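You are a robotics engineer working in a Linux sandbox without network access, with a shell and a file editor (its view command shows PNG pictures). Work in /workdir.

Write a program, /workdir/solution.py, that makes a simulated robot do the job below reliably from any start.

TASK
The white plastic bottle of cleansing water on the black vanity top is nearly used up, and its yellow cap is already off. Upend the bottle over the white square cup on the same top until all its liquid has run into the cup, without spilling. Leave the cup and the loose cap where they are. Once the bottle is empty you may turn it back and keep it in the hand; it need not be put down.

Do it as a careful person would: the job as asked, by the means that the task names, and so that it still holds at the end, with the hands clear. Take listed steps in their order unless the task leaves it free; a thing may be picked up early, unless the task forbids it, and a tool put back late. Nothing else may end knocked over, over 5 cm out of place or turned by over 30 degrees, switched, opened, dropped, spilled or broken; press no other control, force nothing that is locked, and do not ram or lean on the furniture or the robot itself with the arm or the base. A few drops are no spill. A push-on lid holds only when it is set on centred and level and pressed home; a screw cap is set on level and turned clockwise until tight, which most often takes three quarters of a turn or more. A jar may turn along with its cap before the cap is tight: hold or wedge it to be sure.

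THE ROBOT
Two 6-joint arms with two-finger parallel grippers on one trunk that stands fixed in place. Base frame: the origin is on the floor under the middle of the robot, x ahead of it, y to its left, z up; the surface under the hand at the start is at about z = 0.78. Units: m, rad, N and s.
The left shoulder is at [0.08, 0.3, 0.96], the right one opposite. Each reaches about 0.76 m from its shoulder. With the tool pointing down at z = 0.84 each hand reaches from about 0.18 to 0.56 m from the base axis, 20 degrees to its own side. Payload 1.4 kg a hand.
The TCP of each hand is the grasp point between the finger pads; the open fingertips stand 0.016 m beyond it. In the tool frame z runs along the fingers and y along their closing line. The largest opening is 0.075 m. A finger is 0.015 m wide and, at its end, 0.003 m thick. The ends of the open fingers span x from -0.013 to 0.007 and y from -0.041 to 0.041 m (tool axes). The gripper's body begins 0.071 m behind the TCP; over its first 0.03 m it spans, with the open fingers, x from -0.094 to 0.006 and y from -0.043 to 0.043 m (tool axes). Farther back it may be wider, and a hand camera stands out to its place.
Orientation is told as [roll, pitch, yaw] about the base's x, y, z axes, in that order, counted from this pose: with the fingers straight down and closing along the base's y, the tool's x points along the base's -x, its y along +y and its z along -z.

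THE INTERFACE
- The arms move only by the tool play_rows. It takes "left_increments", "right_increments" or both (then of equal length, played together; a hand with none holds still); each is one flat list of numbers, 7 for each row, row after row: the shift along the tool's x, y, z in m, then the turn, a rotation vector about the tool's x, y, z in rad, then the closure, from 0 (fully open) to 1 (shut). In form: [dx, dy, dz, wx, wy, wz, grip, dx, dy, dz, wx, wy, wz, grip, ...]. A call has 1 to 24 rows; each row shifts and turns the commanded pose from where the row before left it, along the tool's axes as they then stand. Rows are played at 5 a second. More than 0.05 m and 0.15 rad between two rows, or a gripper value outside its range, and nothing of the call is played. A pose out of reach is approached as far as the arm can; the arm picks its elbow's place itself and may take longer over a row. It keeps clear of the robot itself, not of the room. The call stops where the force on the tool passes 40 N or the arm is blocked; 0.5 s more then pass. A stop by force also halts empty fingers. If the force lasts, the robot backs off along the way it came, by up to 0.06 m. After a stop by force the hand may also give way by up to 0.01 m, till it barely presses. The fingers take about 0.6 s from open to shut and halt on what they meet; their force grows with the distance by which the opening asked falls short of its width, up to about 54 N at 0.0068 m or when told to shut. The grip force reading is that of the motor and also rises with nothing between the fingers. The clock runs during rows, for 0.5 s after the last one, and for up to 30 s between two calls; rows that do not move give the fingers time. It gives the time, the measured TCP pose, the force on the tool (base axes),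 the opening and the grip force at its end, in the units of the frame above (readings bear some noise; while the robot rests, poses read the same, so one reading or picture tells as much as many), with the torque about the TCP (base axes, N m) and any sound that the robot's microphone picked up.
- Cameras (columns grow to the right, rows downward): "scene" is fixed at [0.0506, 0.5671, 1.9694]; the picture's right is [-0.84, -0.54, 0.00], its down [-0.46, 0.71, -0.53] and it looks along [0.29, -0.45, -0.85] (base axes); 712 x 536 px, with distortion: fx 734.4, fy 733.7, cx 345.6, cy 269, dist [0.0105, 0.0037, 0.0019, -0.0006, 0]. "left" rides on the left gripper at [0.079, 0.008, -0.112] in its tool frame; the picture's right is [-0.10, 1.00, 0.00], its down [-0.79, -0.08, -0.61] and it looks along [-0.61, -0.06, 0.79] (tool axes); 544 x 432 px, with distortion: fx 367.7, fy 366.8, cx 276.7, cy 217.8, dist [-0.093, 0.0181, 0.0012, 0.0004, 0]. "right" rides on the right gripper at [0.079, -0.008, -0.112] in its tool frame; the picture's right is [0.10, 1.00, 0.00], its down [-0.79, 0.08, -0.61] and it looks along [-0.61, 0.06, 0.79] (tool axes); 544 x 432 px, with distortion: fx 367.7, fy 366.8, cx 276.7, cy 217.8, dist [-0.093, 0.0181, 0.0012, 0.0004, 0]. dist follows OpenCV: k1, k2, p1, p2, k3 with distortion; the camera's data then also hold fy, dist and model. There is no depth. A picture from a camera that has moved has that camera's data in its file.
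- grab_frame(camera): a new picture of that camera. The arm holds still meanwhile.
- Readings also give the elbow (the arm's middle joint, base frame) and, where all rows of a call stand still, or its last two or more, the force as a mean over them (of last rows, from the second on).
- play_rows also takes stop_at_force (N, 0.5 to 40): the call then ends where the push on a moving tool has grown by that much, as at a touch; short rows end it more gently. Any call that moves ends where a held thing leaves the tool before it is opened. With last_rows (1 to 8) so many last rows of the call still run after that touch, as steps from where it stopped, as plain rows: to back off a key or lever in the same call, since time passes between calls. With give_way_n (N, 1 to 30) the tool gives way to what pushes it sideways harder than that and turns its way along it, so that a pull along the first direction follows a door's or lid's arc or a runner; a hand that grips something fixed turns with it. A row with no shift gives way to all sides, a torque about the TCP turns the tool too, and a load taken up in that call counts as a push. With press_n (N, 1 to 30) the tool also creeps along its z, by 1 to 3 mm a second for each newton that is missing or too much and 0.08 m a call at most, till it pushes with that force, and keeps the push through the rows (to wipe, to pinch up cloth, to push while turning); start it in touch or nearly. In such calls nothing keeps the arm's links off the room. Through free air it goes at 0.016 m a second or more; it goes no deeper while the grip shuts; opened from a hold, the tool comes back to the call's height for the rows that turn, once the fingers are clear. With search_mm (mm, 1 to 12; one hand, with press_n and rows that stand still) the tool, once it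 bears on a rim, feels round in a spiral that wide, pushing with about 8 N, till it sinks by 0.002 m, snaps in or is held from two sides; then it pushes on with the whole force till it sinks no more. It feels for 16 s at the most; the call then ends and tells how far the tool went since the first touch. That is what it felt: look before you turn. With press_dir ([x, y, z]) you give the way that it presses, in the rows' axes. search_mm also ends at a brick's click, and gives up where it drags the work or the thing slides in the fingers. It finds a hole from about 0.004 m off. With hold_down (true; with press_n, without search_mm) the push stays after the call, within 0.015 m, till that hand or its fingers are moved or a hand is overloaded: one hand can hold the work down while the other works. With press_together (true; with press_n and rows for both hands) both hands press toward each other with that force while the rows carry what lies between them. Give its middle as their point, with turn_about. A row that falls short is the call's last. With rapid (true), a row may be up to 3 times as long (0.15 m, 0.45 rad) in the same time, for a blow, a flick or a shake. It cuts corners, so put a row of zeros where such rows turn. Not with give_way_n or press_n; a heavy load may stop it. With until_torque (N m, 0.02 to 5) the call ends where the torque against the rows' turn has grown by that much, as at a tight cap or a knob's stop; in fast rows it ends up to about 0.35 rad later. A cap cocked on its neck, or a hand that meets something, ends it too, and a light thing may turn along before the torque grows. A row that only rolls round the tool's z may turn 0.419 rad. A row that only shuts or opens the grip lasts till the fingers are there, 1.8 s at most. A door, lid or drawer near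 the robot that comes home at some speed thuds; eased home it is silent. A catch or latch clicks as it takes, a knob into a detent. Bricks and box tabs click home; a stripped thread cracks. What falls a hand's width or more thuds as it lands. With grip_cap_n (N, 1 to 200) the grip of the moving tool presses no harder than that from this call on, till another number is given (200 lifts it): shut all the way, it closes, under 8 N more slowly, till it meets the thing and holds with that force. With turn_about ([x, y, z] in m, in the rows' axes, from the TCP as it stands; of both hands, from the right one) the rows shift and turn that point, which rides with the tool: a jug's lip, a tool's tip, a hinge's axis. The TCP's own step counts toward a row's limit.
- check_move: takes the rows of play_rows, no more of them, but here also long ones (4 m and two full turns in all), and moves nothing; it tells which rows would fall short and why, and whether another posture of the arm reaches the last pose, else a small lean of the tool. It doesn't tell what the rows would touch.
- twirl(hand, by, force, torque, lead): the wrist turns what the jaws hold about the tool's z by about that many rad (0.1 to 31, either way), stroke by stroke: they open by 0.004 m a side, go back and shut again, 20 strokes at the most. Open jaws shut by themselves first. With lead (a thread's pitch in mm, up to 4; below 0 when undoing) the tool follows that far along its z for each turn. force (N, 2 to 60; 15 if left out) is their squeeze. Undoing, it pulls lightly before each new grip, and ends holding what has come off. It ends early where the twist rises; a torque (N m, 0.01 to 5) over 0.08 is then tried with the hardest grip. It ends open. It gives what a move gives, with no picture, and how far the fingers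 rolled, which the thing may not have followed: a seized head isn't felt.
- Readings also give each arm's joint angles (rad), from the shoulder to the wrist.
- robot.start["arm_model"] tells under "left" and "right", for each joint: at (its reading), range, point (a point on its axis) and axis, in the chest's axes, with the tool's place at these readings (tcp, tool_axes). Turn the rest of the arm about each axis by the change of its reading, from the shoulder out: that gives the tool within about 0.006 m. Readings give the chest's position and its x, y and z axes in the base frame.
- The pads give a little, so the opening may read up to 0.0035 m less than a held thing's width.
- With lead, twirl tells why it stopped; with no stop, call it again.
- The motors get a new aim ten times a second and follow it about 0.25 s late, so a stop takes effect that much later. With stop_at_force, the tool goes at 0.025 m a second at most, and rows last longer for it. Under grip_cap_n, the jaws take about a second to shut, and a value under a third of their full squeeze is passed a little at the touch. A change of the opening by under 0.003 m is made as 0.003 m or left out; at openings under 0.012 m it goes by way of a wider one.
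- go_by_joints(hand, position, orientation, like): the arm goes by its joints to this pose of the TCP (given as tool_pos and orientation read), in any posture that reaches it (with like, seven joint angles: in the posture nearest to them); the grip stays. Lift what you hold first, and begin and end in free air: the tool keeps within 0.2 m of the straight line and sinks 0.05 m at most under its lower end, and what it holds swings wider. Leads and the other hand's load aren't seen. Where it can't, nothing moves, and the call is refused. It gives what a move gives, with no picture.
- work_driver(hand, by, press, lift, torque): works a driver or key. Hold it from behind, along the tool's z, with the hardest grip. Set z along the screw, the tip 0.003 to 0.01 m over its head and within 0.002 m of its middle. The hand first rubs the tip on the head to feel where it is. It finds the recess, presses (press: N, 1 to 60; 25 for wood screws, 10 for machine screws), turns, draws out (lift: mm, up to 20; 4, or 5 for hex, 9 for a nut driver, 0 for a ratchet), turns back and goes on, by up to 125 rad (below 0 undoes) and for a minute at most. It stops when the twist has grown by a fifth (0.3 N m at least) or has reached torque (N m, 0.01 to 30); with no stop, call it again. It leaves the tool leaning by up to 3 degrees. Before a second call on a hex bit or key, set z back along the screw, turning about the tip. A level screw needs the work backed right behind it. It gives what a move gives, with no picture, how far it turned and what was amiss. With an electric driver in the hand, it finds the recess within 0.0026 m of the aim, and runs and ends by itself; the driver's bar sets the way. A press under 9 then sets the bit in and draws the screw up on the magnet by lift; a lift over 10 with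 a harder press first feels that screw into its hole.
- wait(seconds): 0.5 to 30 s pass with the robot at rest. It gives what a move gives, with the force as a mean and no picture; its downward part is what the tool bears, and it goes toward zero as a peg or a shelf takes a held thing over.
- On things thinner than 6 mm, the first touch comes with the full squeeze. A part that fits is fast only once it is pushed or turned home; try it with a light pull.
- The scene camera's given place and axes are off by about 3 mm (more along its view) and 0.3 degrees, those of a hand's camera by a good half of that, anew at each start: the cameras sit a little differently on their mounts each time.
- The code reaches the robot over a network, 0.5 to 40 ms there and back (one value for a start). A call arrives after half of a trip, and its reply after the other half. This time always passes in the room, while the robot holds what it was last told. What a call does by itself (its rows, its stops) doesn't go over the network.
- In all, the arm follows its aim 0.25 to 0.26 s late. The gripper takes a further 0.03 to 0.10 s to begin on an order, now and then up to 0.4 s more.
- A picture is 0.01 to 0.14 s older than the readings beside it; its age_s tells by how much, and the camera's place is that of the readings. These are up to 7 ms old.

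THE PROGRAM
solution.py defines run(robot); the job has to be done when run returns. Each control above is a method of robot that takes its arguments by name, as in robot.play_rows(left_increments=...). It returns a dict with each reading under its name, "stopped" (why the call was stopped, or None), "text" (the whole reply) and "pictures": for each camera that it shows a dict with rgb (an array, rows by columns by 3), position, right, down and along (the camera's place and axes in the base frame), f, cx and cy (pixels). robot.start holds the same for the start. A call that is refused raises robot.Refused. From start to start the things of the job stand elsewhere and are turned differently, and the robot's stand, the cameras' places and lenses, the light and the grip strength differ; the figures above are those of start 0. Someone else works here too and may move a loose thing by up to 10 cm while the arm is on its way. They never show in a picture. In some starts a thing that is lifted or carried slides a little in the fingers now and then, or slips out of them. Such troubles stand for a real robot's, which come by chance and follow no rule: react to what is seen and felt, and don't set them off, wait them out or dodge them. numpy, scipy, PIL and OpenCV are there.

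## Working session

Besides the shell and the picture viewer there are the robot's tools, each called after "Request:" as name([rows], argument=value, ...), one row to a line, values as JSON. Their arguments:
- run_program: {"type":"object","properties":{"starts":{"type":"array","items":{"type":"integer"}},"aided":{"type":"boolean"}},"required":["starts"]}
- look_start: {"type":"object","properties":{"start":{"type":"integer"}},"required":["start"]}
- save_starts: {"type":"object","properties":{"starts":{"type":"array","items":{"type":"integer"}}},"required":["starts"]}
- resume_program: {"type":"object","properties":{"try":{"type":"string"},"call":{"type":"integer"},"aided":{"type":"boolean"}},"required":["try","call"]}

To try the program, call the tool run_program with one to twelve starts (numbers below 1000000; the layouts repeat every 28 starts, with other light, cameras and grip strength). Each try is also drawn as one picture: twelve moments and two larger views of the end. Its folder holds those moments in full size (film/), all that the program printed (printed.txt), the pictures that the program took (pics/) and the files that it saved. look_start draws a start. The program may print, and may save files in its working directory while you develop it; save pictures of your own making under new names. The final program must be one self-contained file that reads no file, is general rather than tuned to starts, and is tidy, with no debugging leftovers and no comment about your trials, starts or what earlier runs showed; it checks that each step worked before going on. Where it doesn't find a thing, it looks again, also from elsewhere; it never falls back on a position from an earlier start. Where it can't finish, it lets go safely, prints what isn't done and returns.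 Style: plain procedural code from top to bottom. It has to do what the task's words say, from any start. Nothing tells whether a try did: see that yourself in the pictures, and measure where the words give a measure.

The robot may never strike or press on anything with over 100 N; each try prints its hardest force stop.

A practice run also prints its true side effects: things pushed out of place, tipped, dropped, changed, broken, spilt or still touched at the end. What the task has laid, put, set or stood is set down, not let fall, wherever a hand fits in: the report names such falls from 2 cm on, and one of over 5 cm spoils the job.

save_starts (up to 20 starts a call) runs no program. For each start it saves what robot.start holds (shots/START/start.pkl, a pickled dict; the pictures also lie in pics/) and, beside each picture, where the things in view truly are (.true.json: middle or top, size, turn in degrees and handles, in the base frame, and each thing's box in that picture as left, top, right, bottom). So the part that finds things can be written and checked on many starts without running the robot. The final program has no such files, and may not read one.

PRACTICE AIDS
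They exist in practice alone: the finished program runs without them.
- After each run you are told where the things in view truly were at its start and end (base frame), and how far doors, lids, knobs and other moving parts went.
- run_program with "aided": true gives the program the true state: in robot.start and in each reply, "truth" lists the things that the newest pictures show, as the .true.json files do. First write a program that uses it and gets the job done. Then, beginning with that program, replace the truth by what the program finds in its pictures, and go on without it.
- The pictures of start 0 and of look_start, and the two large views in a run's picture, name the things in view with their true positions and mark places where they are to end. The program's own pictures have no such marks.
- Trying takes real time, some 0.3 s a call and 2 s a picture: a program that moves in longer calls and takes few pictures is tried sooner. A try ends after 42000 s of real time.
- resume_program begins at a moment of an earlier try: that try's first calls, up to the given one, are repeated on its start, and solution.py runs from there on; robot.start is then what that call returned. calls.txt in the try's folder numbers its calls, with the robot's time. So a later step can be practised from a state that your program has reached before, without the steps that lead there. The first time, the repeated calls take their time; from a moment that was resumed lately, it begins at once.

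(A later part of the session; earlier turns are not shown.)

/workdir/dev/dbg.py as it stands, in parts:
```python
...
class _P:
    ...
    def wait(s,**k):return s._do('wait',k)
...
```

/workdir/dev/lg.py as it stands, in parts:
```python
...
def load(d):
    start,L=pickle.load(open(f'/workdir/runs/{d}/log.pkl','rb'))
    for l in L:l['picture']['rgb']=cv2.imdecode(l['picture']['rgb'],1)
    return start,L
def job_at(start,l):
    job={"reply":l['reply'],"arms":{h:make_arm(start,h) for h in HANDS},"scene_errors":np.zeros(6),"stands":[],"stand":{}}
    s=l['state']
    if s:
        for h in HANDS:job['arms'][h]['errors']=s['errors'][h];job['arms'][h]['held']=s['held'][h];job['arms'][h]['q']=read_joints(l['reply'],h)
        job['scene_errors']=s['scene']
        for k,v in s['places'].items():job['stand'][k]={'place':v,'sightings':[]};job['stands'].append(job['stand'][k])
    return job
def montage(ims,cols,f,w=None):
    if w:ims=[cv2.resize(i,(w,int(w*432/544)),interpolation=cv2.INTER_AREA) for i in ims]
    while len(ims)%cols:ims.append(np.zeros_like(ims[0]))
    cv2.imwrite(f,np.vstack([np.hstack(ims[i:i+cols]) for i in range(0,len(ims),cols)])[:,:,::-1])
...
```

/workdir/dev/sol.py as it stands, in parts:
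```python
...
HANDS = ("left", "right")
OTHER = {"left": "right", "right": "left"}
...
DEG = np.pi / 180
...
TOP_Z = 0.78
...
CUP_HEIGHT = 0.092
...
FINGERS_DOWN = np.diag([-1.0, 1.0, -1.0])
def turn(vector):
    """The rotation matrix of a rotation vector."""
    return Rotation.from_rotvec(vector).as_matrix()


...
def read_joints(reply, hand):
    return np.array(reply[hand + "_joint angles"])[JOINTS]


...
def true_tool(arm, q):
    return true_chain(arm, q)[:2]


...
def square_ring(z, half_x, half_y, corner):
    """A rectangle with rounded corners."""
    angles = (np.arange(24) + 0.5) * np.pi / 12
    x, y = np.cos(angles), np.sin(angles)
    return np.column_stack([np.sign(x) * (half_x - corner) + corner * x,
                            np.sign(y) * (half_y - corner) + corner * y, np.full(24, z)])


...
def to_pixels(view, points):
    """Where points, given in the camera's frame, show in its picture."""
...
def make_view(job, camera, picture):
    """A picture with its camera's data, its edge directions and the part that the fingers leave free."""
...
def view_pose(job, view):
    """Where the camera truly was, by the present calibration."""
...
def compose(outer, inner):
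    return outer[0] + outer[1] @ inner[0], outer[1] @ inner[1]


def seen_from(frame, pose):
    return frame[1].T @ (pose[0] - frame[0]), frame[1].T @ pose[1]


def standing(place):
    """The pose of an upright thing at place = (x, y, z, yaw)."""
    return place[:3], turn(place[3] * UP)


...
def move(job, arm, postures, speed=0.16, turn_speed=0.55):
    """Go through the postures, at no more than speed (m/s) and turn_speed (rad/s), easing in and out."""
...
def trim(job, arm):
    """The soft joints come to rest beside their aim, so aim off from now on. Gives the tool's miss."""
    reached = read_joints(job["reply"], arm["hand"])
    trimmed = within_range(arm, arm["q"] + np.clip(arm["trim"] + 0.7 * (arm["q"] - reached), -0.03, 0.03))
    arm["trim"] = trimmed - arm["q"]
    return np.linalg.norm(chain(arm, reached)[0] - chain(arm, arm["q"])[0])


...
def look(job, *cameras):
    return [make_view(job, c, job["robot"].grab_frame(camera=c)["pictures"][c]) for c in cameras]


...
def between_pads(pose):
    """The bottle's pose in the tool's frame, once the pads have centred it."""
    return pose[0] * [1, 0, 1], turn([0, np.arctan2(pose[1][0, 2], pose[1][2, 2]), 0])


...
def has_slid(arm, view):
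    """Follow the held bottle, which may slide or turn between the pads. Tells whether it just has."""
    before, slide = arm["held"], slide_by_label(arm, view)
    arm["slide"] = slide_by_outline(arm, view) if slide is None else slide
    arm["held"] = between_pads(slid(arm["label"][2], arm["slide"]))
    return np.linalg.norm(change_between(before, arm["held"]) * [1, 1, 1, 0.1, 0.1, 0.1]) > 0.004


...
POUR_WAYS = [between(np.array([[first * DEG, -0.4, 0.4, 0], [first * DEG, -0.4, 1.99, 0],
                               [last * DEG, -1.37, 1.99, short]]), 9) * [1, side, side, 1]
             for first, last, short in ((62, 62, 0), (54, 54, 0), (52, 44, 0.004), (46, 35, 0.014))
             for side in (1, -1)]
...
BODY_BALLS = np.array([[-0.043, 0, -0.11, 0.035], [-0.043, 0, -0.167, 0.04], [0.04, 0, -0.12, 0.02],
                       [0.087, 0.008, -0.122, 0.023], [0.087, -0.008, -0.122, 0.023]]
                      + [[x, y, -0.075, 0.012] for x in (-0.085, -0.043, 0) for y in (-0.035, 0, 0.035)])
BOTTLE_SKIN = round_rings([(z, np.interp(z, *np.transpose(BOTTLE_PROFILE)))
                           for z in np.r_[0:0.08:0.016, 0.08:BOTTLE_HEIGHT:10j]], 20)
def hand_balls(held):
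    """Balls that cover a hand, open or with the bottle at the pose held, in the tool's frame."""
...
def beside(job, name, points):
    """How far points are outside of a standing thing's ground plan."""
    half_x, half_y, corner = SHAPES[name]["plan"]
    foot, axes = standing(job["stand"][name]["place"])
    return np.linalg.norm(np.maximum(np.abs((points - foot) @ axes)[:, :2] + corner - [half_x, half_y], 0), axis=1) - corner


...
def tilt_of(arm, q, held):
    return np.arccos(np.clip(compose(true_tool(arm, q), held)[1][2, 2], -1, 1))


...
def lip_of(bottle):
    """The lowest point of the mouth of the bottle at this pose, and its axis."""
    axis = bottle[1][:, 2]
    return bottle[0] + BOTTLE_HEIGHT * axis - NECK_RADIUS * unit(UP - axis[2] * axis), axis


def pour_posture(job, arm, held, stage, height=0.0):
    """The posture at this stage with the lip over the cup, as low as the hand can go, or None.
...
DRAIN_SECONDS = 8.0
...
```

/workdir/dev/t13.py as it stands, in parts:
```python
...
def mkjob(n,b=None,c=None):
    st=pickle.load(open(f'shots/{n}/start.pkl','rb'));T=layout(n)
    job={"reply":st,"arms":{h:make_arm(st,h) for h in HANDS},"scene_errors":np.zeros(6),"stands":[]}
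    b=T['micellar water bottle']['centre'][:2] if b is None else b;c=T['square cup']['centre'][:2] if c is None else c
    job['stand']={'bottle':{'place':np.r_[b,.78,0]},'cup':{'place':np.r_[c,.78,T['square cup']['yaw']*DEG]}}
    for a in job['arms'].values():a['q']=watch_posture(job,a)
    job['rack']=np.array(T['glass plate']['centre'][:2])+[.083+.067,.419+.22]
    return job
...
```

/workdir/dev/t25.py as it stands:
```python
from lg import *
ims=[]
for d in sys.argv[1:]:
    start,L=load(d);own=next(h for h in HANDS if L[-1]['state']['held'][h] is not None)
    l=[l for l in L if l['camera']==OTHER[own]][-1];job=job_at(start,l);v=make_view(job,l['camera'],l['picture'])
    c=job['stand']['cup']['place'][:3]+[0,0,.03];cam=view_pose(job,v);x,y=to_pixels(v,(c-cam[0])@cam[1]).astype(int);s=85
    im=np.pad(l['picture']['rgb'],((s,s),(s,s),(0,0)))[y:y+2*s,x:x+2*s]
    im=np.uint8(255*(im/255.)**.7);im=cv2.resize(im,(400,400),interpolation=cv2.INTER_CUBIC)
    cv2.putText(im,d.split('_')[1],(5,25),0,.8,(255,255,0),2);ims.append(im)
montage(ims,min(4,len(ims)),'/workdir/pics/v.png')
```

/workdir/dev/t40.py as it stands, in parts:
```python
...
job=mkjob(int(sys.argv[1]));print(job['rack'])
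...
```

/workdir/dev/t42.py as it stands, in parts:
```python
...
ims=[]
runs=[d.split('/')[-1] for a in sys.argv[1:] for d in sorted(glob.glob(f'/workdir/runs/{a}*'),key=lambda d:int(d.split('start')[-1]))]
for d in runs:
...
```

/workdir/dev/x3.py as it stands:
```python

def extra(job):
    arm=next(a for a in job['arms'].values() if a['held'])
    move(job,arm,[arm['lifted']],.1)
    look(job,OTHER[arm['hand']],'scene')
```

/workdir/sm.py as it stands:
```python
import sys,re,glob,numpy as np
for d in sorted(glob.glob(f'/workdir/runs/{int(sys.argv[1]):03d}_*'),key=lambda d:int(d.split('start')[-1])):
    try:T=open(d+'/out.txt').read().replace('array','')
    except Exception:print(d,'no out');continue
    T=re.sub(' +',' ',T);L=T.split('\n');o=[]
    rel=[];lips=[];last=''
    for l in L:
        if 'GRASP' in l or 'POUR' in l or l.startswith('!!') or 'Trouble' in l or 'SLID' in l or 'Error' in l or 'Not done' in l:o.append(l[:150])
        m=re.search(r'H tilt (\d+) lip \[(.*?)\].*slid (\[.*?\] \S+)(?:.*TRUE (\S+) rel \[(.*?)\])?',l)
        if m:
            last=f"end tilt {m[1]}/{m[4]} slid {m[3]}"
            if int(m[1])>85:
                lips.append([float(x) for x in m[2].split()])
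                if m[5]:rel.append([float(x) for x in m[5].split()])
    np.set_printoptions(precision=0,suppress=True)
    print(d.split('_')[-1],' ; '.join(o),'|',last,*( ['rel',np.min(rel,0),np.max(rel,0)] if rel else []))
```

Request:
run_program(starts=[7,36,43,44], aided=true)

```text
start 7: the program ran to its end; ended at 146 s after 105 calls; force stops 0; side effects: none; picture: runs/019_start7/film.png
truly, at the start (base frame, m): micellar water bottle middle [0.505, -0.025, 0.846], turned 9.0 degrees; square cup middle [0.654, 0.077, 0.826], turned 132.0 degrees; wide vanity drawer middle [0.522, -0.307, 0.682], slid to 0.024 (shut 0.0, open 0.281); blush palette lid middle [0.454, -0.225, 0.662], turned to -0.0 degrees (shut 0.0, open 130.0); contour palette lid middle [0.463, -0.375, 0.662], turned to -0.0 degrees (shut 0.0, open 130.0); glass plate middle [0.607, -0.459, 0.782], turned -88.0 degrees; top vanity drawer middle [0.542, 0.032, 0.653], slid to 0.0 (shut 0.0, open 0.281); lid middle [0.69, -0.04, 0.789], turned -90.0 degrees; foundation cap middle [0.792, 0.158, 0.911], turned -90.0 degrees; foundation bottle middle [0.792, 0.158, 0.862], turned -90.0 degrees; wedge perfume bottle middle [0.817, -0.232, 0.822], turned -90.0 degrees; cuticle oil cap middle [0.816, -0.191, 0.864], turned -90.0 degrees; cuticle oil bottle middle [0.816, -0.191, 0.834], turned -90.0 degrees; mirror power key middle [0.797, -0.456, 0.789], slid to -0.0 (shut 0.0, open 0.002); concealer tube cap middle [0.796, 0.106, 0.913], turned -90.0 degrees; serum cap middle [0.79, -0.089, 0.906], turned -90.0 degrees
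truly, at the end (base frame, m): micellar water bottle middle [0.506, -0.029, 0.972], turned 8.0 degrees; square cup middle [0.654, 0.077, 0.826], turned 132.0 degrees; lid middle [0.69, -0.04, 0.789], turned -90.0 degrees; serum cap middle [0.79, -0.089, 0.906], turned -90.0 degrees; night cream cap middle [0.794, -0.039, 0.891], turned -90.0 degrees; eye pencil middle [0.798, 0.056, 1.026], turned -90.0 degrees; blush stick cap middle [0.796, 0.027, 0.897], turned -90.0 degrees; brow pencil middle [0.816, 0.005, 1.021], turned -90.0 degrees; night cream jar middle [0.794, -0.039, 0.852], turned -90.0 degrees; serum bottle middle [0.79, -0.089, 0.857], turned -90.0 degrees; brow pencil cap middle [0.816, -0.025, 1.063], turned -90.0 degrees; trinket box middle [0.825, -0.067, 0.996], turned -90.0 degrees; blush stick middle [0.796, 0.027, 0.856], turned -90.0 degrees; pencil tub middle [0.825, 0.029, 1.007], turned -90.0 degrees; trinket box lid middle [0.825, -0.067, 1.029], turned to -0.0 degrees (shut 0.0, open 95.0); concealer tube cap middle [0.796, 0.106, 0.913], turned -90.0 degrees
truly, parts that move: wide vanity drawer slides from 0 (shut) to 281 (open) mm: 24 at the start, 24 to 24 on the way, 24 at the end; blush palette lid turns from 0 (shut) to 130 (open) degrees: -0 at the start, -0 to -0 on the way, -0 at the end; contour palette lid turns from 0 (shut) to 130 (open) degrees: -0 at the start, -0 to -0 on the way, -0 at the end; top vanity drawer slides from 0 (shut) to 281 (open) mm: 0 at the start, 0 to 0 on the way, 0 at the end; mirror power key slides from 0 (shut) to 2 (open) mm: -0 at the start, -0 to -0 on the way, -0 at the end; mirror colour key slides from 0 (shut) to 2 (open) mm: -0 at the start, -0 to -0 on the way, -0 at the end; end vanity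 drawer slides from 0 (shut) to 281 (open) mm: 0 at the start, 0 to 0 on the way, 0 at the end; trinket box lid turns from 0 (shut) to 95 (open) degrees: -0 at the start, -0 to -0 on the way, -0 at the end
Done: the bottle was upended over the cup and has drained.

start 36: the program ran to its end; ended at 152 s after 109 calls; force stops 0; side effects: none; picture: runs/019_start36/film.png
truly, at the start (base frame, m): micellar water bottle middle [0.521, 0.022, 0.846], turned 56.0 degrees; square cup middle [0.607, 0.145, 0.826], turned -158.0 degrees; contour palette lid middle [0.513, -0.325, 0.662], turned to -0.0 degrees (shut 0.0, open 130.0); wide vanity drawer middle [0.572, -0.257, 0.682], slid to 0.024 (shut 0.0, open 0.281); blush palette lid middle [0.504, -0.175, 0.662], turned to -0.0 degrees (shut 0.0, open 130.0); glass plate middle [0.657, -0.409, 0.782], turned -88.0 degrees; top vanity drawer middle [0.592, 0.082, 0.653], slid to 0.0 (shut 0.0, open 0.281); end vanity drawer middle [0.598, -0.624, 0.682], slid to 0.0 (shut 0.0, open 0.281)
truly, at the end (base frame, m): micellar water bottle middle [0.521, 0.023, 0.974], turned 57.0 degrees; square cup middle [0.607, 0.145, 0.826], turned -158.0 degrees; lid middle [0.74, 0.01, 0.789], turned -90.0 degrees; serum cap middle [0.84, -0.039, 0.906], turned -90.0 degrees; night cream cap middle [0.844, 0.011, 0.891], turned -90.0 degrees; eye pencil middle [0.848, 0.106, 1.026], turned -90.0 degrees; blush stick cap middle [0.846, 0.077, 0.897], turned -90.0 degrees; top vanity drawer middle [0.592, 0.082, 0.653], slid to 0.0 (shut 0.0, open 0.281); night cream jar middle [0.844, 0.011, 0.852], turned -90.0 degrees; serum bottle middle [0.84, -0.039, 0.857], turned -90.0 degrees; brow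 pencil cap middle [0.866, 0.025, 1.063], turned -90.0 degrees; blush stick middle [0.846, 0.077, 0.856], turned -90.0 degrees; trinket box middle [0.875, -0.017, 0.996], turned -90.0 degrees; concealer tube cap middle [0.846, 0.156, 0.913], turned -90.0 degrees; eye pencil cap middle [0.848, 0.142, 1.073], turned -90.0 degrees; pencil tub middle [0.875, 0.079, 1.007], turned -90.0 degrees
truly, parts that move: contour palette lid turns from 0 (shut) to 130 (open) degrees: -0 at the start, -0 to -0 on the way, -0 at the end; wide vanity drawer slides from 0 (shut) to 281 (open) mm: 24 at the start, 24 to 24 on the way, 24 at the end; blush palette lid turns from 0 (shut) to 130 (open) degrees: -0 at the start, -0 to -0 on the way, -0 at the end; top vanity drawer slides from 0 (shut) to 281 (open) mm: 0 at the start, 0 to 0 on the way, 0 at the end; end vanity drawer slides from 0 (shut) to 281 (open) mm: 0 at the start, 0 to 0 on the way, 0 at the end; palette lid turns from 0 (shut) to 130 (open) degrees: -0 at the start, -0 to -0 on the way, -0 at the end
Done: the bottle was upended over the cup and has drained.

start 43: the program ran to its end; ended at 146 s after 107 calls; force stops 0; side effects: none; picture: runs/019_start43/film.png
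truly, at the start (base frame, m): micellar water bottle middle [0.491, -0.013, 0.846], turned -12.0 degrees; square cup middle [0.633, 0.13, 0.826], turned 26.0 degrees; wide vanity drawer middle [0.522, -0.307, 0.682], slid to 0.024 (shut 0.0, open 0.281); blush palette lid middle [0.454, -0.225, 0.662], turned to -0.0 degrees (shut 0.0, open 130.0); contour palette lid middle [0.463, -0.375, 0.662], turned to -0.0 degrees (shut 0.0, open 130.0); glass plate middle [0.607, -0.459, 0.782], turned -88.0 degrees; top vanity drawer middle [0.542, 0.032, 0.653], slid to 0.0 (shut 0.0, open 0.281); lid middle [0.69, -0.04, 0.789], turned -90.0 degrees; foundation cap middle [0.792, 0.158, 0.911], turned -90.0 degrees; foundation bottle middle [0.792, 0.158, 0.862], turned -90.0 degrees; wedge perfume bottle middle [0.817, -0.232, 0.822], turned -90.0 degrees; cuticle oil cap middle [0.816, -0.191, 0.864], turned -90.0 degrees; cuticle oil bottle middle [0.816, -0.191, 0.834], turned -90.0 degrees; water jug middle [0.51, 0.71, 0.83], turned -70.0 degrees; concealer tube cap middle [0.796, 0.106, 0.913], turned -90.0 degrees; serum cap middle [0.79, -0.089, 0.906], turned -90.0 degrees
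truly, at the end (base frame, m): micellar water bottle middle [0.49, -0.012, 0.973], turned -12.0 degrees; square cup middle [0.633, 0.13, 0.826], turned 26.0 degrees; lid middle [0.69, -0.04, 0.789], turned -90.0 degrees; eye pencil middle [0.798, 0.056, 1.026], turned -90.0 degrees; night cream cap middle [0.794, -0.039, 0.891], turned -90.0 degrees; serum cap middle [0.79, -0.089, 0.906], turned -90.0 degrees; blush stick cap middle [0.796, 0.027, 0.897], turned -90.0 degrees; brow pencil middle [0.816, 0.005, 1.021], turned -90.0 degrees; night cream jar middle [0.794, -0.039, 0.852], turned -90.0 degrees; concealer tube cap middle [0.796, 0.106, 0.913], turned -90.0 degrees; brow pencil cap middle [0.816, -0.025, 1.063], turned -90.0 degrees; top vanity drawer middle [0.542, 0.032, 0.653], slid to 0.0 (shut 0.0, open 0.281); eye pencil cap middle [0.798, 0.092, 1.073], turned -90.0 degrees; blush stick middle [0.796, 0.027, 0.856], turned -90.0 degrees; pencil tub middle [0.825, 0.029, 1.007], turned -90.0 degrees; serum bottle middle [0.79, -0.089, 0.857], turned -90.0 degrees
truly, parts that move: wide vanity drawer slides from 0 (shut) to 281 (open) mm: 24 at the start, 24 to 24 on the way, 24 at the end; blush palette lid turns from 0 (shut) to 130 (open) degrees: -0 at the start, -0 to -0 on the way, -0 at the end; contour palette lid turns from 0 (shut) to 130 (open) degrees: -0 at the start, -0 to -0 on the way, -0 at the end; top vanity drawer slides from 0 (shut) to 281 (open) mm: 0 at the start, 0 to 0 on the way, 0 at the end; mirror colour key slides from 0 (shut) to 2 (open) mm: -0 at the start, -0 to -0 on the way, -0 at the end; mirror power key slides from 0 (shut) to 2 (open) mm: -0 at the start, -0 to -0 on the way, -0 at the end; end vanity drawer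 slides from 0 (shut) to 281 (open) mm: 0 at the start, 0 to 0 on the way, 0 at the end; trinket box lid turns from 0 (shut) to 95 (open) degrees: -0 at the start, -0 to -0 on the way, -0 at the end
Done: the bottle was upended over the cup and has drained.

start 44: the program ran to its end; ended at 165 s after 115 calls; force stops 0; side effects: none; picture: runs/019_start44/film.png
truly, at the start (base frame, m): micellar water bottle middle [0.618, 0.081, 0.846], turned -77.0 degrees; square cup middle [0.531, 0.03, 0.826], turned -166.0 degrees; glass plate middle [0.557, -0.409, 0.782], turned -88.0 degrees; wide vanity drawer middle [0.472, -0.257, 0.682], slid to 0.024 (shut 0.0, open 0.281); contour palette lid middle [0.413, -0.325, 0.662], turned to -0.0 degrees (shut 0.0, open 130.0); contour palette middle [0.413, -0.325, 0.653], turned -99.0 degrees; blush palette lid middle [0.404, -0.175, 0.662], turned to -0.0 degrees (shut 0.0, open 130.0); blush palette middle [0.404, -0.175, 0.653], turned -84.0 degrees; top vanity drawer middle [0.492, 0.082, 0.653], slid to 0.0 (shut 0.0, open 0.281); foundation cap middle [0.742, 0.208, 0.911], turned -90.0 degrees; foundation bottle middle [0.742, 0.208, 0.862], turned -90.0 degrees; mirror colour key middle [0.747, -0.37, 0.789], slid to -0.0 (shut 0.0, open 0.002); mirror power key middle [0.747, -0.406, 0.789], slid to -0.0 (shut 0.0, open 0.002); concealer tube cap middle [0.746, 0.156, 0.913], turned -90.0 degrees; mirror dimmer key middle [0.747, -0.442, 0.789], slid to -0.0 (shut 0.0, open 0.002); lid middle [0.64, 0.01, 0.789], turned -90.0 degrees
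truly, at the end (base frame, m): micellar water bottle middle [0.614, 0.079, 0.97], turned -86.0 degrees; square cup middle [0.531, 0.03, 0.826], turned -166.0 degrees; eye pencil middle [0.748, 0.106, 1.026], turned -90.0 degrees; blush stick cap middle [0.746, 0.077, 0.897], turned -90.0 degrees; pencil tub middle [0.775, 0.079, 1.007], turned -90.0 degrees; cosmetics rack middle [0.777, 0.092, 1.025], turned -90.0 degrees; concealer tube cap middle [0.746, 0.156, 0.913], turned -90.0 degrees; night cream cap middle [0.744, 0.011, 0.891], turned -90.0 degrees; eye pencil cap middle [0.748, 0.142, 1.073], turned -90.0 degrees; brow pencil cap middle [0.766, 0.025, 1.063], turned -90.0 degrees; concealer tube middle [0.746, 0.126, 0.866], turned -90.0 degrees; blush stick middle [0.746, 0.077, 0.856], turned -90.0 degrees; trinket box middle [0.775, -0.017, 0.996], turned -90.0 degrees; serum cap middle [0.74, -0.039, 0.906], turned -90.0 degrees; foundation cap middle [0.742, 0.208, 0.911], turned -90.0 degrees; trinket box lid middle [0.775, -0.017, 1.029], turned to -0.0 degrees (shut 0.0, open 95.0)
truly, parts that move: wide vanity drawer slides from 0 (shut) to 281 (open) mm: 24 at the start, 24 to 24 on the way, 24 at the end; contour palette lid turns from 0 (shut) to 130 (open) degrees: -0 at the start, -0 to -0 on the way, -0 at the end; blush palette lid turns from 0 (shut) to 130 (open) degrees: -0 at the start, -0 to -0 on the way, -0 at the end; top vanity drawer slides from 0 (shut) to 281 (open) mm: 0 at the start, 0 to 0 on the way, 0 at the end; mirror colour key slides from 0 (shut) to 2 (open) mm: -0 at the start, -0 to -0 on the way, -0 at the end; mirror power key slides from 0 (shut) to 2 (open) mm: -0 at the start, -0 to -0 on the way, -0 at the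 end; mirror dimmer key slides from 0 (shut) to 2 (open) mm: -0 at the start, -0 to -0 on the way, -0 at the end; end vanity drawer slides from 0 (shut) to 281 (open) mm: 0 at the start, 0 to 0 on the way, 0 at the end
Done: the bottle was upended over the cup and has drained.
```

```bash
cd /workdir && python sm.py 19 | cut -c1-600; for s in 7 36 43 44; do echo -n "$s: "; grep "H tilt" runs/019_start$s/out.txt | sed -E 's/.*H tilt ([0-9]+) lip \[ *(\S+) +(\S+) +([^]]+)\].*/\1:\2,\3,\4/' | awk -F: '$1>86&&$1<116' | tr '\n' ' '; echo; done; cd dev; python t42.py 019; cp ../pics/v.png ../pics/v2.png; python t25.py 019_start7 019_start36 019_start43 019_start44; python -c "
import cv2,numpy as np
a=cv2.imread('../pics/v2.png');b=cv2.resize(cv2.imread('../pics/v.png'),(1200,300),interpolation=cv2.INTER_AREA);cv2.imwrite('../pics/v.png',np.vstack([a,b]))"
```

```text
start7 [21 t26] GRASP left 0 20 8.6 ; [49 t69] POUR [ 46. -22.9 53.3 0. ] [ 35. -78.5 114. 0.8] 16 | end tilt 139/139 slid [-0.1 -0.1] -0.4 rel [-0. -0.  1.] [1. 4. 3.]
start36 [21 t25] GRASP left 0 20 7.3 ; [47 t66] POUR [ 62. 22.9 -33. 0. ] [ 62. 78.5 -114. 0. ] 18 | end tilt 151/151 slid [0. 0.] 0.0 rel [-1. -2. -1.] [1. 3. 1.]
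start43 [21 t26] GRASP left 0 20 8.1 ; [48 t67] POUR [ 54. 22.9 -43.2 0. ] [ 54. 78.5 -114. 0. ] 17 | end tilt 148/148 slid [0. 0.2] 0.3 rel [ 1. -1.  0.] [4. 1. 2.]
start44 [21 t25] GRASP left -50 20 8.7 ; [53 t76] POUR [ 62. -22.9 33. 0. ] [ 62. -78.5 114. 0. ] 18 | end tilt 150/149 slid [ 0.2 -0.3] -0.2 rel [-2. -3.  2.] [1. 3. 4.]
7: 91:-3.7,-13.7,20.1 97:-4.,-15.5,15.5 103:0.5,-14.4,13.5 107:-2.2,-14.7,16.2 112:-4.6,-13.7,18.9 
36: 88:1.1,13.6,20.7 93:4.3,13.4,18.9 97:4.8,11.7,14.2 101:8.,10.9,13.4 104:10.8,11.,11.4 108:9.4,9.1,11.3 114:7.7,10.,7.  
43: 88:4.1,12.8,22.3 94:4.6,13.5,18.1 99:6.3,13.1,12.  104:7.6,11.5,10.4 108:6.6,9.8,14.9 114:7.1,10.1,17.9 
44: 91:-7.7,-12.8,17.3 95:-6.1,-13.3,13.4 99:-3.1,-14.4,13.9 102:-1.,-12.6,11.6 107:0.2,-14.7,9.5 112:-0.2,-13.2,10.4 
```

View /workdir/pics/v.png

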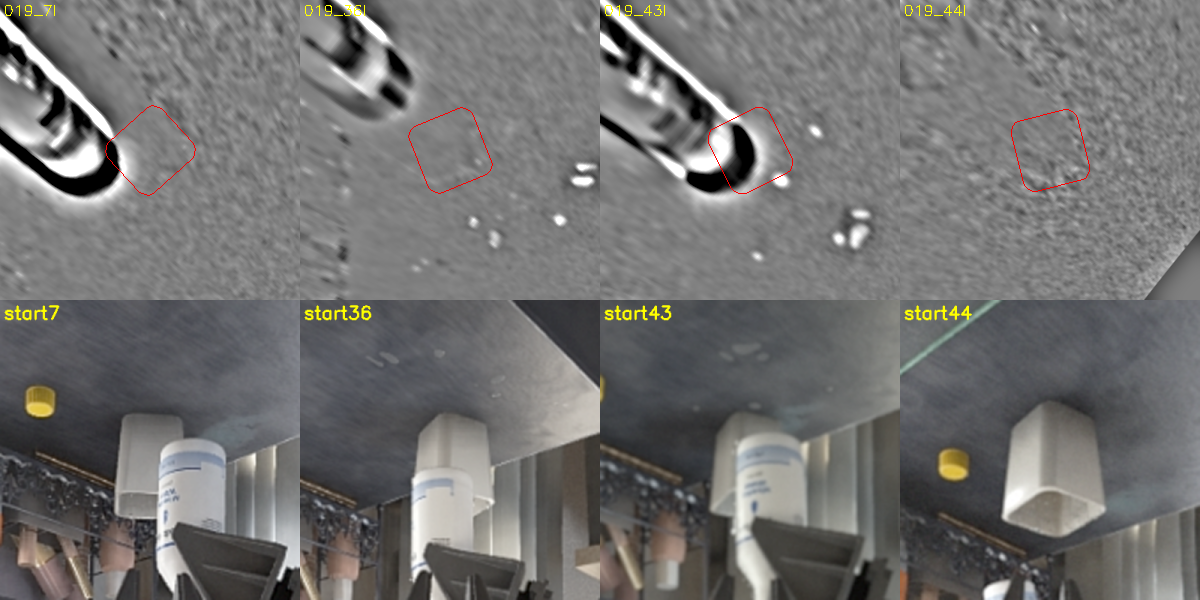

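```bash
cd /workdir/dev; cat > t45.py <<'E'
from lg import *
ims=[]
for d in sys.argv[2:]:
    start,L=load(d);own=next(h for h in HANDS if L[-1]['state']['held'][h] is not None)
    W=[l for l in L if l['camera']==OTHER[own] and l['state'] and l['state']['held'][own] is not None]
    l=W[-1];job=job_at(start,l);v=make_view(job,l['camera'],l['picture'])
    c=job['stand']['cup']['place'][:3];cam=view_pose(job,v);s=100
    g=(np.arange(2*s)-s)*.002;X,Y=np.meshgrid(g,g);P=np.dstack([c[0]-Y,c[1]-X,X*0+.78]);px=np.float32(to_pixels(v,(P-cam[0])@cam[1]))
    A=[cv2.remap(cv2.GaussianBlur(np.log(np.float32(w['picture']['rgb']).mean(2)+10),(0,0),.7),px,None,cv2.INTER_LINEAR) for w in W]
    for i in eval(sys.argv[1]):
        D=A[i]-A[0];D-=cv2.GaussianBlur(D,(0,0),6)
        im=np.dstack([np.uint8(np.clip(128+D*900,0,255))]*3);a=job['arms'][own]
        cv2.putText(im,f"{d[-2:]} {tilt_of(a,read_joints(W[i]['reply'],own),a['held'])/DEG:.0f}",(3,15),0,.5,(255,255,0),1);ims.append(im)
montage(ims,6,'/workdir/pics/v.png')
E
python t45.py "[3,4,5,6,7,8,9,10,11,13,-2,-1]" 019_start43 019_start36
```

```text
(no output)
```

View /workdir/pics/v.png

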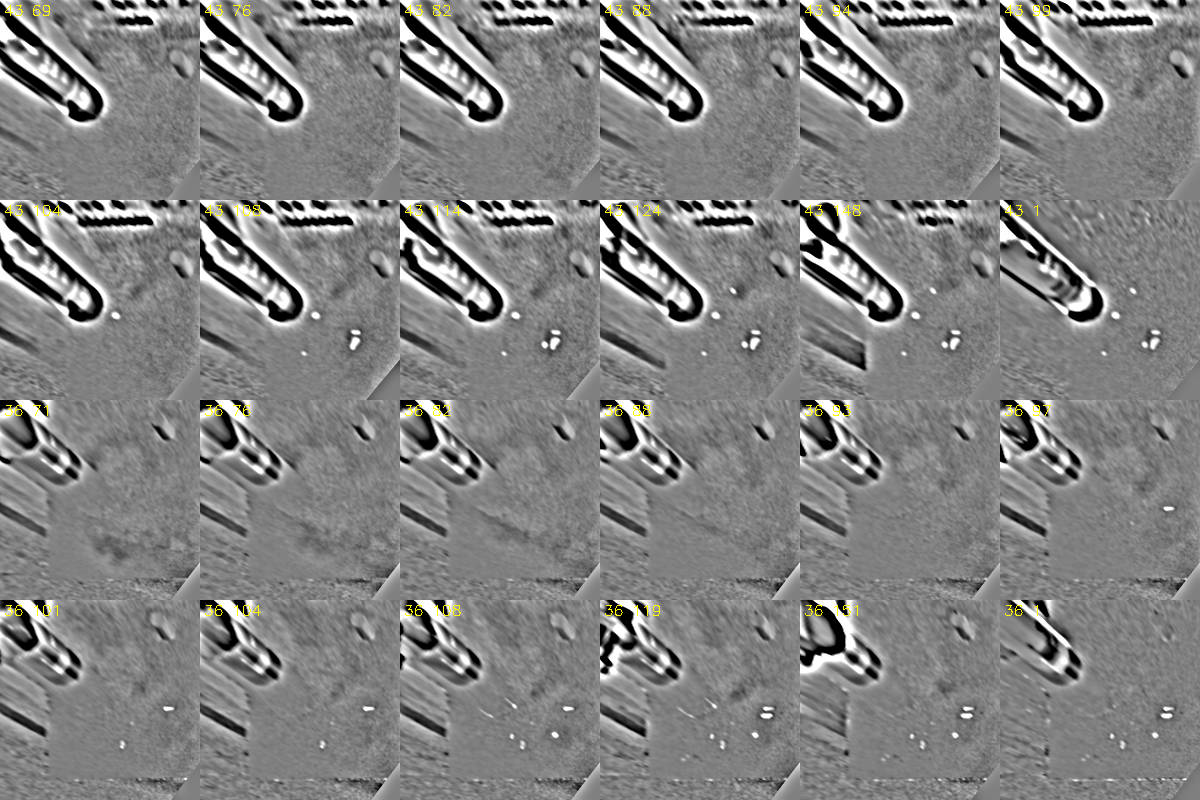

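```bash
cd /workdir; ls runs runs/014_start44; grep -ril "spil" runs --include=*.txt --include=*.json | head; cd dev; cat > t46.py <<'E'
from lg import *
import glob
ims=[]
runs=[d.split('/')[-1] for a in sys.argv[1:] for d in sorted(glob.glob(f'/workdir/runs/{a}*'),key=lambda d:int(d.split('start')[-1]))]
for d in runs:
  try:
    start,L=load(d);own=next(h for h in HANDS if L[-1]['state']['held'][h] is not None)
    W=[l for l in L if l['camera']==OTHER[own] and l['state'] and l['state']['held'][own] is not None]
    l=W[-1];job=job_at(start,l);v=make_view(job,l['camera'],l['picture'])
    c=job['stand']['cup']['place'][:3];cam=view_pose(job,v);s=100
    g=(np.arange(2*s)-s)*.002;X,Y=np.meshgrid(g,g);P=np.dstack([c[0]-Y,c[1]-X,X*0+.78]);px=np.float32(to_pixels(v,(P-cam[0])@cam[1]))
    a,b=[cv2.remap(cv2.GaussianBlur(np.log(np.float32(w['picture']['rgb']).mean(2)+10),(0,0),.7),px,None,cv2.INTER_LINEAR) for w in(W[0],l)]
    D=b-a;D-=cv2.GaussianBlur(D,(0,0),8)
    im=np.dstack([np.uint8(np.clip(128+D*900,0,255))]*3)
    cv2.polylines(im,[np.int32(np.round(s-(square_ring(0,.0361,.0341,.012)@standing(job['stand']['cup']['place'])[1].T)[:,1::-1]*500))],1,(255,0,0))
    cv2.putText(im,d.replace('start','')+own[0],(3,15),0,.5,(255,255,0),1);ims.append(im)
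  except Exception as e:print(d,repr(e))
montage(ims,min(6,len(ims)),'/workdir/pics/v.png')
E
python t46.py 013 014 015 016 019
```

```text
runs:
003_start0
004_start9
005_start0
005_start25
006_start0
007_start0
008_start0
008_start1
008_start12
008_start16
008_start20
008_start22
008_start4
008_start6
009_start0
010_start1
010_start12
010_start16
010_start20
010_start22
010_start4
010_start6
011_start26
012_start0
013_start7
014_start30
014_start31
014_start33
014_start36
014_start38
014_start39
014_start43
014_start44
015_start33
016_start33
017_start44
018_start26
018_start36
018_start39
018_start43
018_start44
018_start7
019_start36
019_start43
019_start44
019_start7

runs/014_start44:
calls.txt
film
film.png
log.pkl
out.txt
pics
plays.pkl
printed.txt
solution.py
014_start39 StopIteration()
```

View /workdir/pics/v.png

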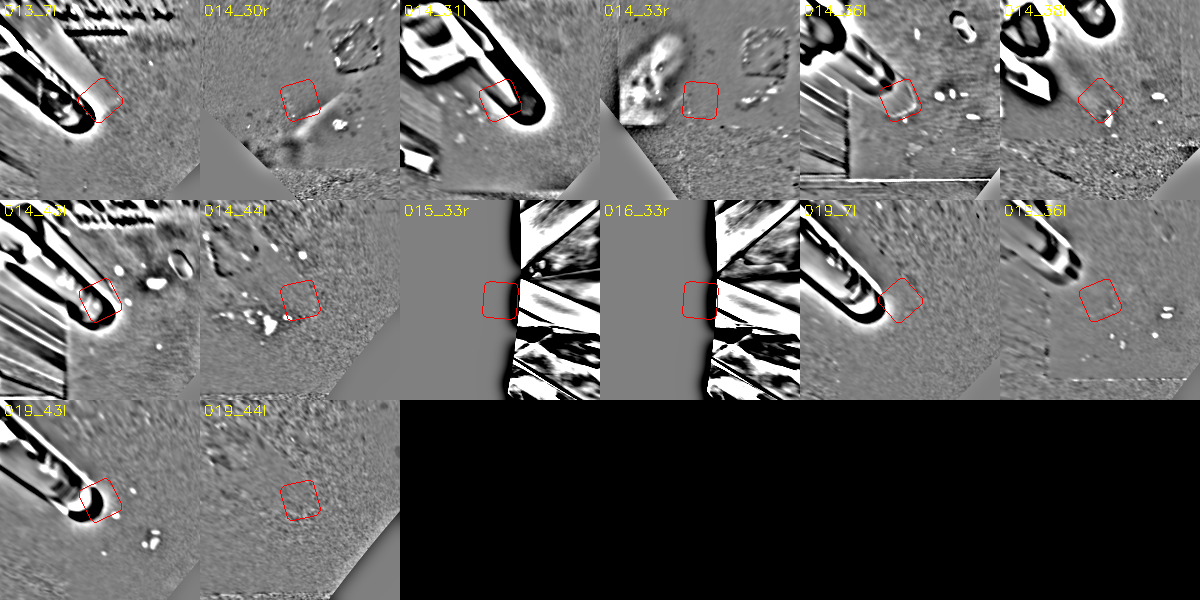

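```bash
cd /workdir; cat > dev/t47.py <<'E'
import sys;sys.path.insert(0,'/workdir/dev')
from t13 import *
import sol
for n,h,w in((15,'left',3),(8,'left',1),(7,'left',6),(16,'left',0),(11,'right',4)):
    job=mkjob(n);arm=job['arms'][h]
    held=between_pads(seen_from((np.array([-.003,0,.078]),turn([0,20*DEG-np.pi/2,0])@FINGERS_DOWN),(np.zeros(3),np.eye(3))))
    hand=hand_balls(held);out=''
    for st in POUR_WAYS[w]:
        q=pour_posture(job,arm,held,st)
        if q is None:continue
        t=tilt_of(arm,q,held)/DEG
        if not 88<t<126:continue
        tool,axes=true_tool(arm,q);c=tool+hand[:,:3]@axes.T;gap=np.interp(t,[72, 90, 112, 132], [0.018, 0.007, 0.007, 0.014])
        b=beside(job,'cup',c);allowed=CUP_HEIGHT+gap-1.5*np.maximum(b-hand[:,3]-gap,0);m=TOP_Z+np.maximum(allowed,.025)+hand[:,3]-c[:,2]
        i=m.argmax();nb=len(BODY_BALLS);k='body%d'%i if i<nb else 'skin%.0f'%(BOTTLE_SKIN[i-nb][2]*1e3) if i<nb+len(BOTTLE_SKIN) else 'fing%s'%np.round(hand[i,:3]*1e3).astype(int)
        lip=lip_of(compose((tool,axes),held))[0]
        print(n,f"{t:.0f} lip {(lip[2]-TOP_Z-CUP_HEIGHT)*1e3:.0f} {k} beside {b[i]*1e3:.0f} | skin slack {-m[nb:nb+len(BOTTLE_SKIN)].max()*1e3:.0f} fing {-m[nb+len(BOTTLE_SKIN):].max()*1e3:.0f} body {-m[:nb].max()*1e3:.0f}")
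E
python dev/t47.py
```

```text
15 89 lip 21 skin90 beside 5 | skin slack -0 fing 1 body 37
15 94 lip 17 skin90 beside 5 | skin slack -0 fing 1 body 36
15 100 lip 13 skin90 beside 6 | skin slack -0 fing 1 body 35
15 104 lip 11 fing[-80 -38 -38] beside 5 | skin slack 1 fing -0 body 33
15 109 lip 14 fing[-80 -38 -38] beside 6 | skin slack 6 fing -0 body 33
15 114 lip 17 fing[-80 -38 -38] beside 7 | skin slack 9 fing -0 body 32
15 118 lip 21 fing[-80 -38 -38] beside 7 | skin slack 12 fing -0 body 28
15 123 lip 26 fing[-80 -38 -38] beside 8 | skin slack 15 fing -0 body 23
8 90 lip 20 skin90 beside 7 | skin slack -0 fing 4 body 45
8 94 lip 16 skin90 beside 5 | skin slack -0 fing 4 body 44
8 98 lip 14 skin90 beside 6 | skin slack -0 fing 5 body 39
8 101 lip 11 skin95 beside 4 | skin slack -0 fing 5 body 34
8 107 lip 8 skin95 beside 3 | skin slack -0 fing 2 body 27
8 112 lip 8 fing[-80 -28 -36] beside 4 | skin slack 2 fing -0 body 24
8 117 lip 14 fing[-80 -28 -36] beside 5 | skin slack 5 fing -0 body 20
8 122 lip 20 fing[-84 -26 -40] beside 10 | skin slack 10 fing -0 body 18
7 95 lip 18 fing[-50  34 -16] beside -12 | skin slack 2 fing -0 body 36
7 101 lip 16 fing[-50  34 -16] beside -9 | skin slack 4 fing -0 body 32
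7 106 lip 16 fing[-65  33 -26] beside -10 | skin slack 7 fing -0 body 31
7 111 lip 17 fing[-65  33 -26] beside -8 | skin slack 10 fing -0 body 30
7 115 lip 22 fing[-80  38 -38] beside 11 | skin slack 14 fing 0 body 28
7 120 lip 28 fing[-80  38 -38] beside 11 | skin slack 19 fing 0 body 26
7 124 lip 35 fing[-80  38 -38] beside 11 | skin slack 24 fing 0 body 24
16 90 lip 20 skin90 beside 4 | skin slack -0 fing 3 body 45
16 94 lip 16 skin90 beside 6 | skin slack -0 fing 3 body 44
16 98 lip 13 skin95 beside 6 | skin slack -0 fing 3 body 38
16 101 lip 10 skin95 beside 6 | skin slack -0 fing 4 body 36
16 107 lip 7 skin95 beside 5 | skin slack -0 fing 1 body 32
16 112 lip 8 fing[-80  28 -36] beside 4 | skin slack 1 fing -0 body 31
16 117 lip 14 fing[-80  38 -38] beside 9 | skin slack 6 fing -0 body 29
16 122 lip 20 fing[-84  26 -40] beside 10 | skin slack 10 fing -0 body 25
11 89 lip 21 fing[-20 -26   6] beside 7 | skin slack 0 fing -0 body 39
11 94 lip 17 skin90 beside 5 | skin slack -0 fing 0 body 36
11 100 lip 13 fing[-50 -34 -16] beside -7 | skin slack 0 fing -0 body 33
11 105 lip 12 fing[-65 -33 -26] beside -10 | skin slack 2 fing -0 body 34
11 109 lip 13 fing[-65 -33 -26] beside -9 | skin slack 7 fing -0 body 34
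11 114 lip 17 fing[-80 -28 -36] beside 5 | skin slack 9 fing -0 body 32
11 119 lip 23 fing[-80 -38 -38] beside 11 | skin slack 14 fing -0 body 30
11 124 lip 30 fing[-80 -38 -38] beside 11 | skin slack 19 fing -0 body 26
```

```bash
cd /workdir/dev; cat t26.py | head -20; ls x*.py; cat x1.py x2.py 2>/dev/null | head -60; python - <<'E'
from lg import *
start,L=load('015_start33')
own=next(h for h in HANDS if L[-1]['state']['held'][h] is not None)
o=[]
for l in L:
    if l['state'] and l['state']['held'][own] is not None:
        job=job_at(start,l);a=job['arms'][own];o.append(f"{l['n']}{l['camera'][0]}:{tilt_of(a,a['q'],a['held'])/DEG:.0f}")
print(' '.join(o))
E
```

```text
from lg import *
ims=[]
for d in sys.argv[2:]:
    start,L=load(d);own=next(h for h in HANDS if L[-1]['state']['held'][h] is not None)
    cam_=own if sys.argv[1]=='own' else OTHER[own];k=0
    for l in L:
        if l['camera']!=cam_ or not l['state'] or l['state']['held'][own] is None:continue
        job=job_at(start,l);arm=job['arms'][own];t=tilt_of(arm,arm['q'],arm['held'])/DEG
        if t<92 or k>=5:continue
        k+=1;v=make_view(job,l['camera'],l['picture'])
        c=lip_of(compose(true_tool(arm,arm['q']),arm['held']))[0]-[0,0,.015];cam=view_pose(job,v);x,y=to_pixels(v,(c-cam[0])@cam[1]).astype(int);s=45 if cam_!=own else 70
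        im=np.pad(l['picture']['rgb'],((s,s),(s,s),(0,0)))[y:y+2*s,x:x+2*s]
        im=np.uint8(255*(im/255.)**.6);im=cv2.resize(im,(320,320),interpolation=cv2.INTER_CUBIC)
        cv2.putText(im,d.split('start')[1]+f' {t:.0f}',(5,25),0,.7,(255,255,0),2);ims.append(im)
montage(ims,5,'/workdir/pics/v.png')
x1.py
x2.py
x3.py

def pour(job, arm, stages):
    import time
    w=job['arms'][OTHER[arm['hand']]];c=job['stand']['cup']['place'][:3]
    w['grip']=0.
    q=look_posture(w,c+[0.0,.27*w['side'],.15],c+[0,0,.10]);_say('watch',q,clearance(job,arm,[arm['q']],arm['held']))
    move(job,w,[q])
    for stage in stages:
        q=pour_posture(job,arm,arm['held'],stage,.05)
        move(job,arm,[q],.04,.09);trim(job,arm)
        t=tilt_of(arm,q,arm['held'])/DEG
        for k in range(3 if 92<t<112 else 1):
            job['robot'].grab_frame(camera=w['hand']);time.sleep(.15)
        _say(t,job['robot'].n)
    job['emptied']=True
    raise SystemExit
_run0=_run
def _run(p):
    try:_run0(p)
    except SystemExit:pass

def pour(job, arm, stages):
    import time
    w=job['arms'][OTHER[arm['hand']]];c=job['stand']['cup']['place'][:3]
    w['grip']=0.
    q=look_posture(w,c+[0.0,.27*w['side'],.15],c+[0,0,.10])
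    move(job,w,[q])
    Q=[pour_posture(job,arm,arm['held'],stage,.05) for stage in stages];T=np.array([tilt_of(arm,q,arm['held'])/DEG for q in Q])
    move(job,arm,[q for q,t in zip(Q,T) if t<83],.06,.2);settle(job,arm)
    move(job,arm,[q for q,t in zip(Q,T) if 83<=t<133],.2,.68)
    for k in range(8):
        job['robot'].grab_frame(camera=w['hand']);time.sleep(.1)
    _say(job['robot'].n)
    move(job,arm,[q for q,t in zip(Q,T) if t>=133],.1,.3);job['robot'].wait(seconds=5)
    job['robot'].grab_frame(camera=w['hand']);job['robot'].grab_frame(camera='scene')
    raise SystemExit
_run0=_run
def _run(p):
    try:_run0(p)
    except SystemExit:pass
41r:0 44r:3 45l:3 46s:3 50r:68 51l:68 52s:68 55l:68 57l:74 59l:81 61l:87 63l:93 64l:93 65l:93 67l:98 68l:98 69l:98 71l:102 72l:102 73l:102 75l:105 76l:105 77l:105 79l:108 80l:108 81l:108 83l:115 85l:121 87l:126 89l:131 91l:136 93l:141 95l:146 97l:151
```

```bash
cd /workdir/dev; cat > t48.py <<'E'
from lg import *
start,L=load(sys.argv[1]);own=next(h for h in HANDS if L[-1]['state']['held'][h] is not None);ims=[]
for l in L:
    if l['n'] not in eval(sys.argv[2]):continue
    job=job_at(start,l);arm=job['arms'][own];t=tilt_of(arm,arm['q'],arm['held'])/DEG;v=make_view(job,l['camera'],l['picture'])
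    lip,ax=lip_of(compose(true_tool(arm,arm['q']),arm['held']));cam=view_pose(job,v);x,y=to_pixels(v,(lip-[0,0,.02]-cam[0])@cam[1]).astype(int);s=85
    im=np.pad(l['picture']['rgb'],((s,s),(s,s),(0,0)))[y:y+2*s,x:x+2*s][::-1,::-1]
    im=np.uint8(255*(im/255.)**.6);im=cv2.resize(im,(400,400),interpolation=cv2.INTER_CUBIC)
    cv2.putText(im,f'{t:.0f} ax {ax[0]:.1f},{ax[1]:.1f}',(5,25),0,.7,(255,255,0),2);ims.append(im)
montage(ims,4,'/workdir/pics/v.png')
E
python t48.py 015_start33 "(63,67,69,71,75,79,83,85)"
```

```text
(no output)
```

View /workdir/pics/v.png

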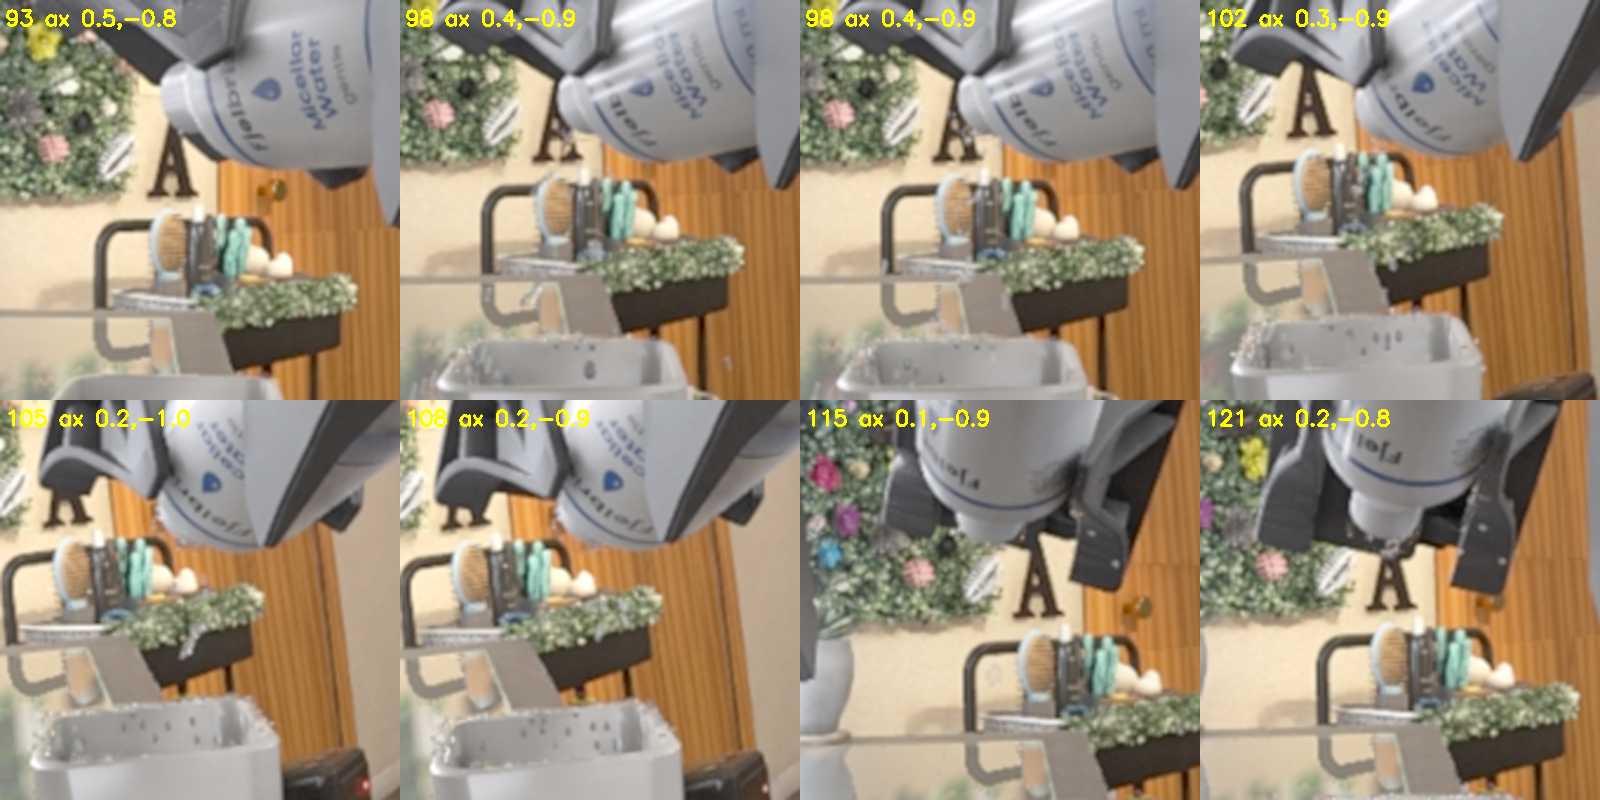

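```bash
cd /workdir; cat > dev/x4.py <<'E'

SWEEP=0.3
def pour(job, arm, stages):
    passed = [arm["q"]]
    T=[tilt_of(arm,pour_posture(job,arm,arm['held'],s),arm['held'])/DEG for s in stages]
    legs=[[s] for s,t in zip(stages,T) if t<90]+[[s for s,t in zip(stages,T) if 90<=t<125]]+[[s] for s,t in zip(stages,T) if t>=125]
    for leg in legs:
        Q=[pour_posture(job,arm,arm['held'],s) for s in leg]
        move(job,arm,Q,*((.04,.09) if len(leg)==1 else (.15,SWEEP)));passed+=Q;trim(job,arm)
        views=look(job,arm['hand'],OTHER[arm['hand']]);has_slid(arm,views[0])
    job["reply"] = job["robot"].wait(seconds=DRAIN_SECONDS);job['emptied']=True
    move(job, arm, passed[::-1], 0.1, 0.4)
E
cat dev/sol.py dev/dbg.py dev/x3.py dev/x4.py > solution.py
```

```text
(no output)
```

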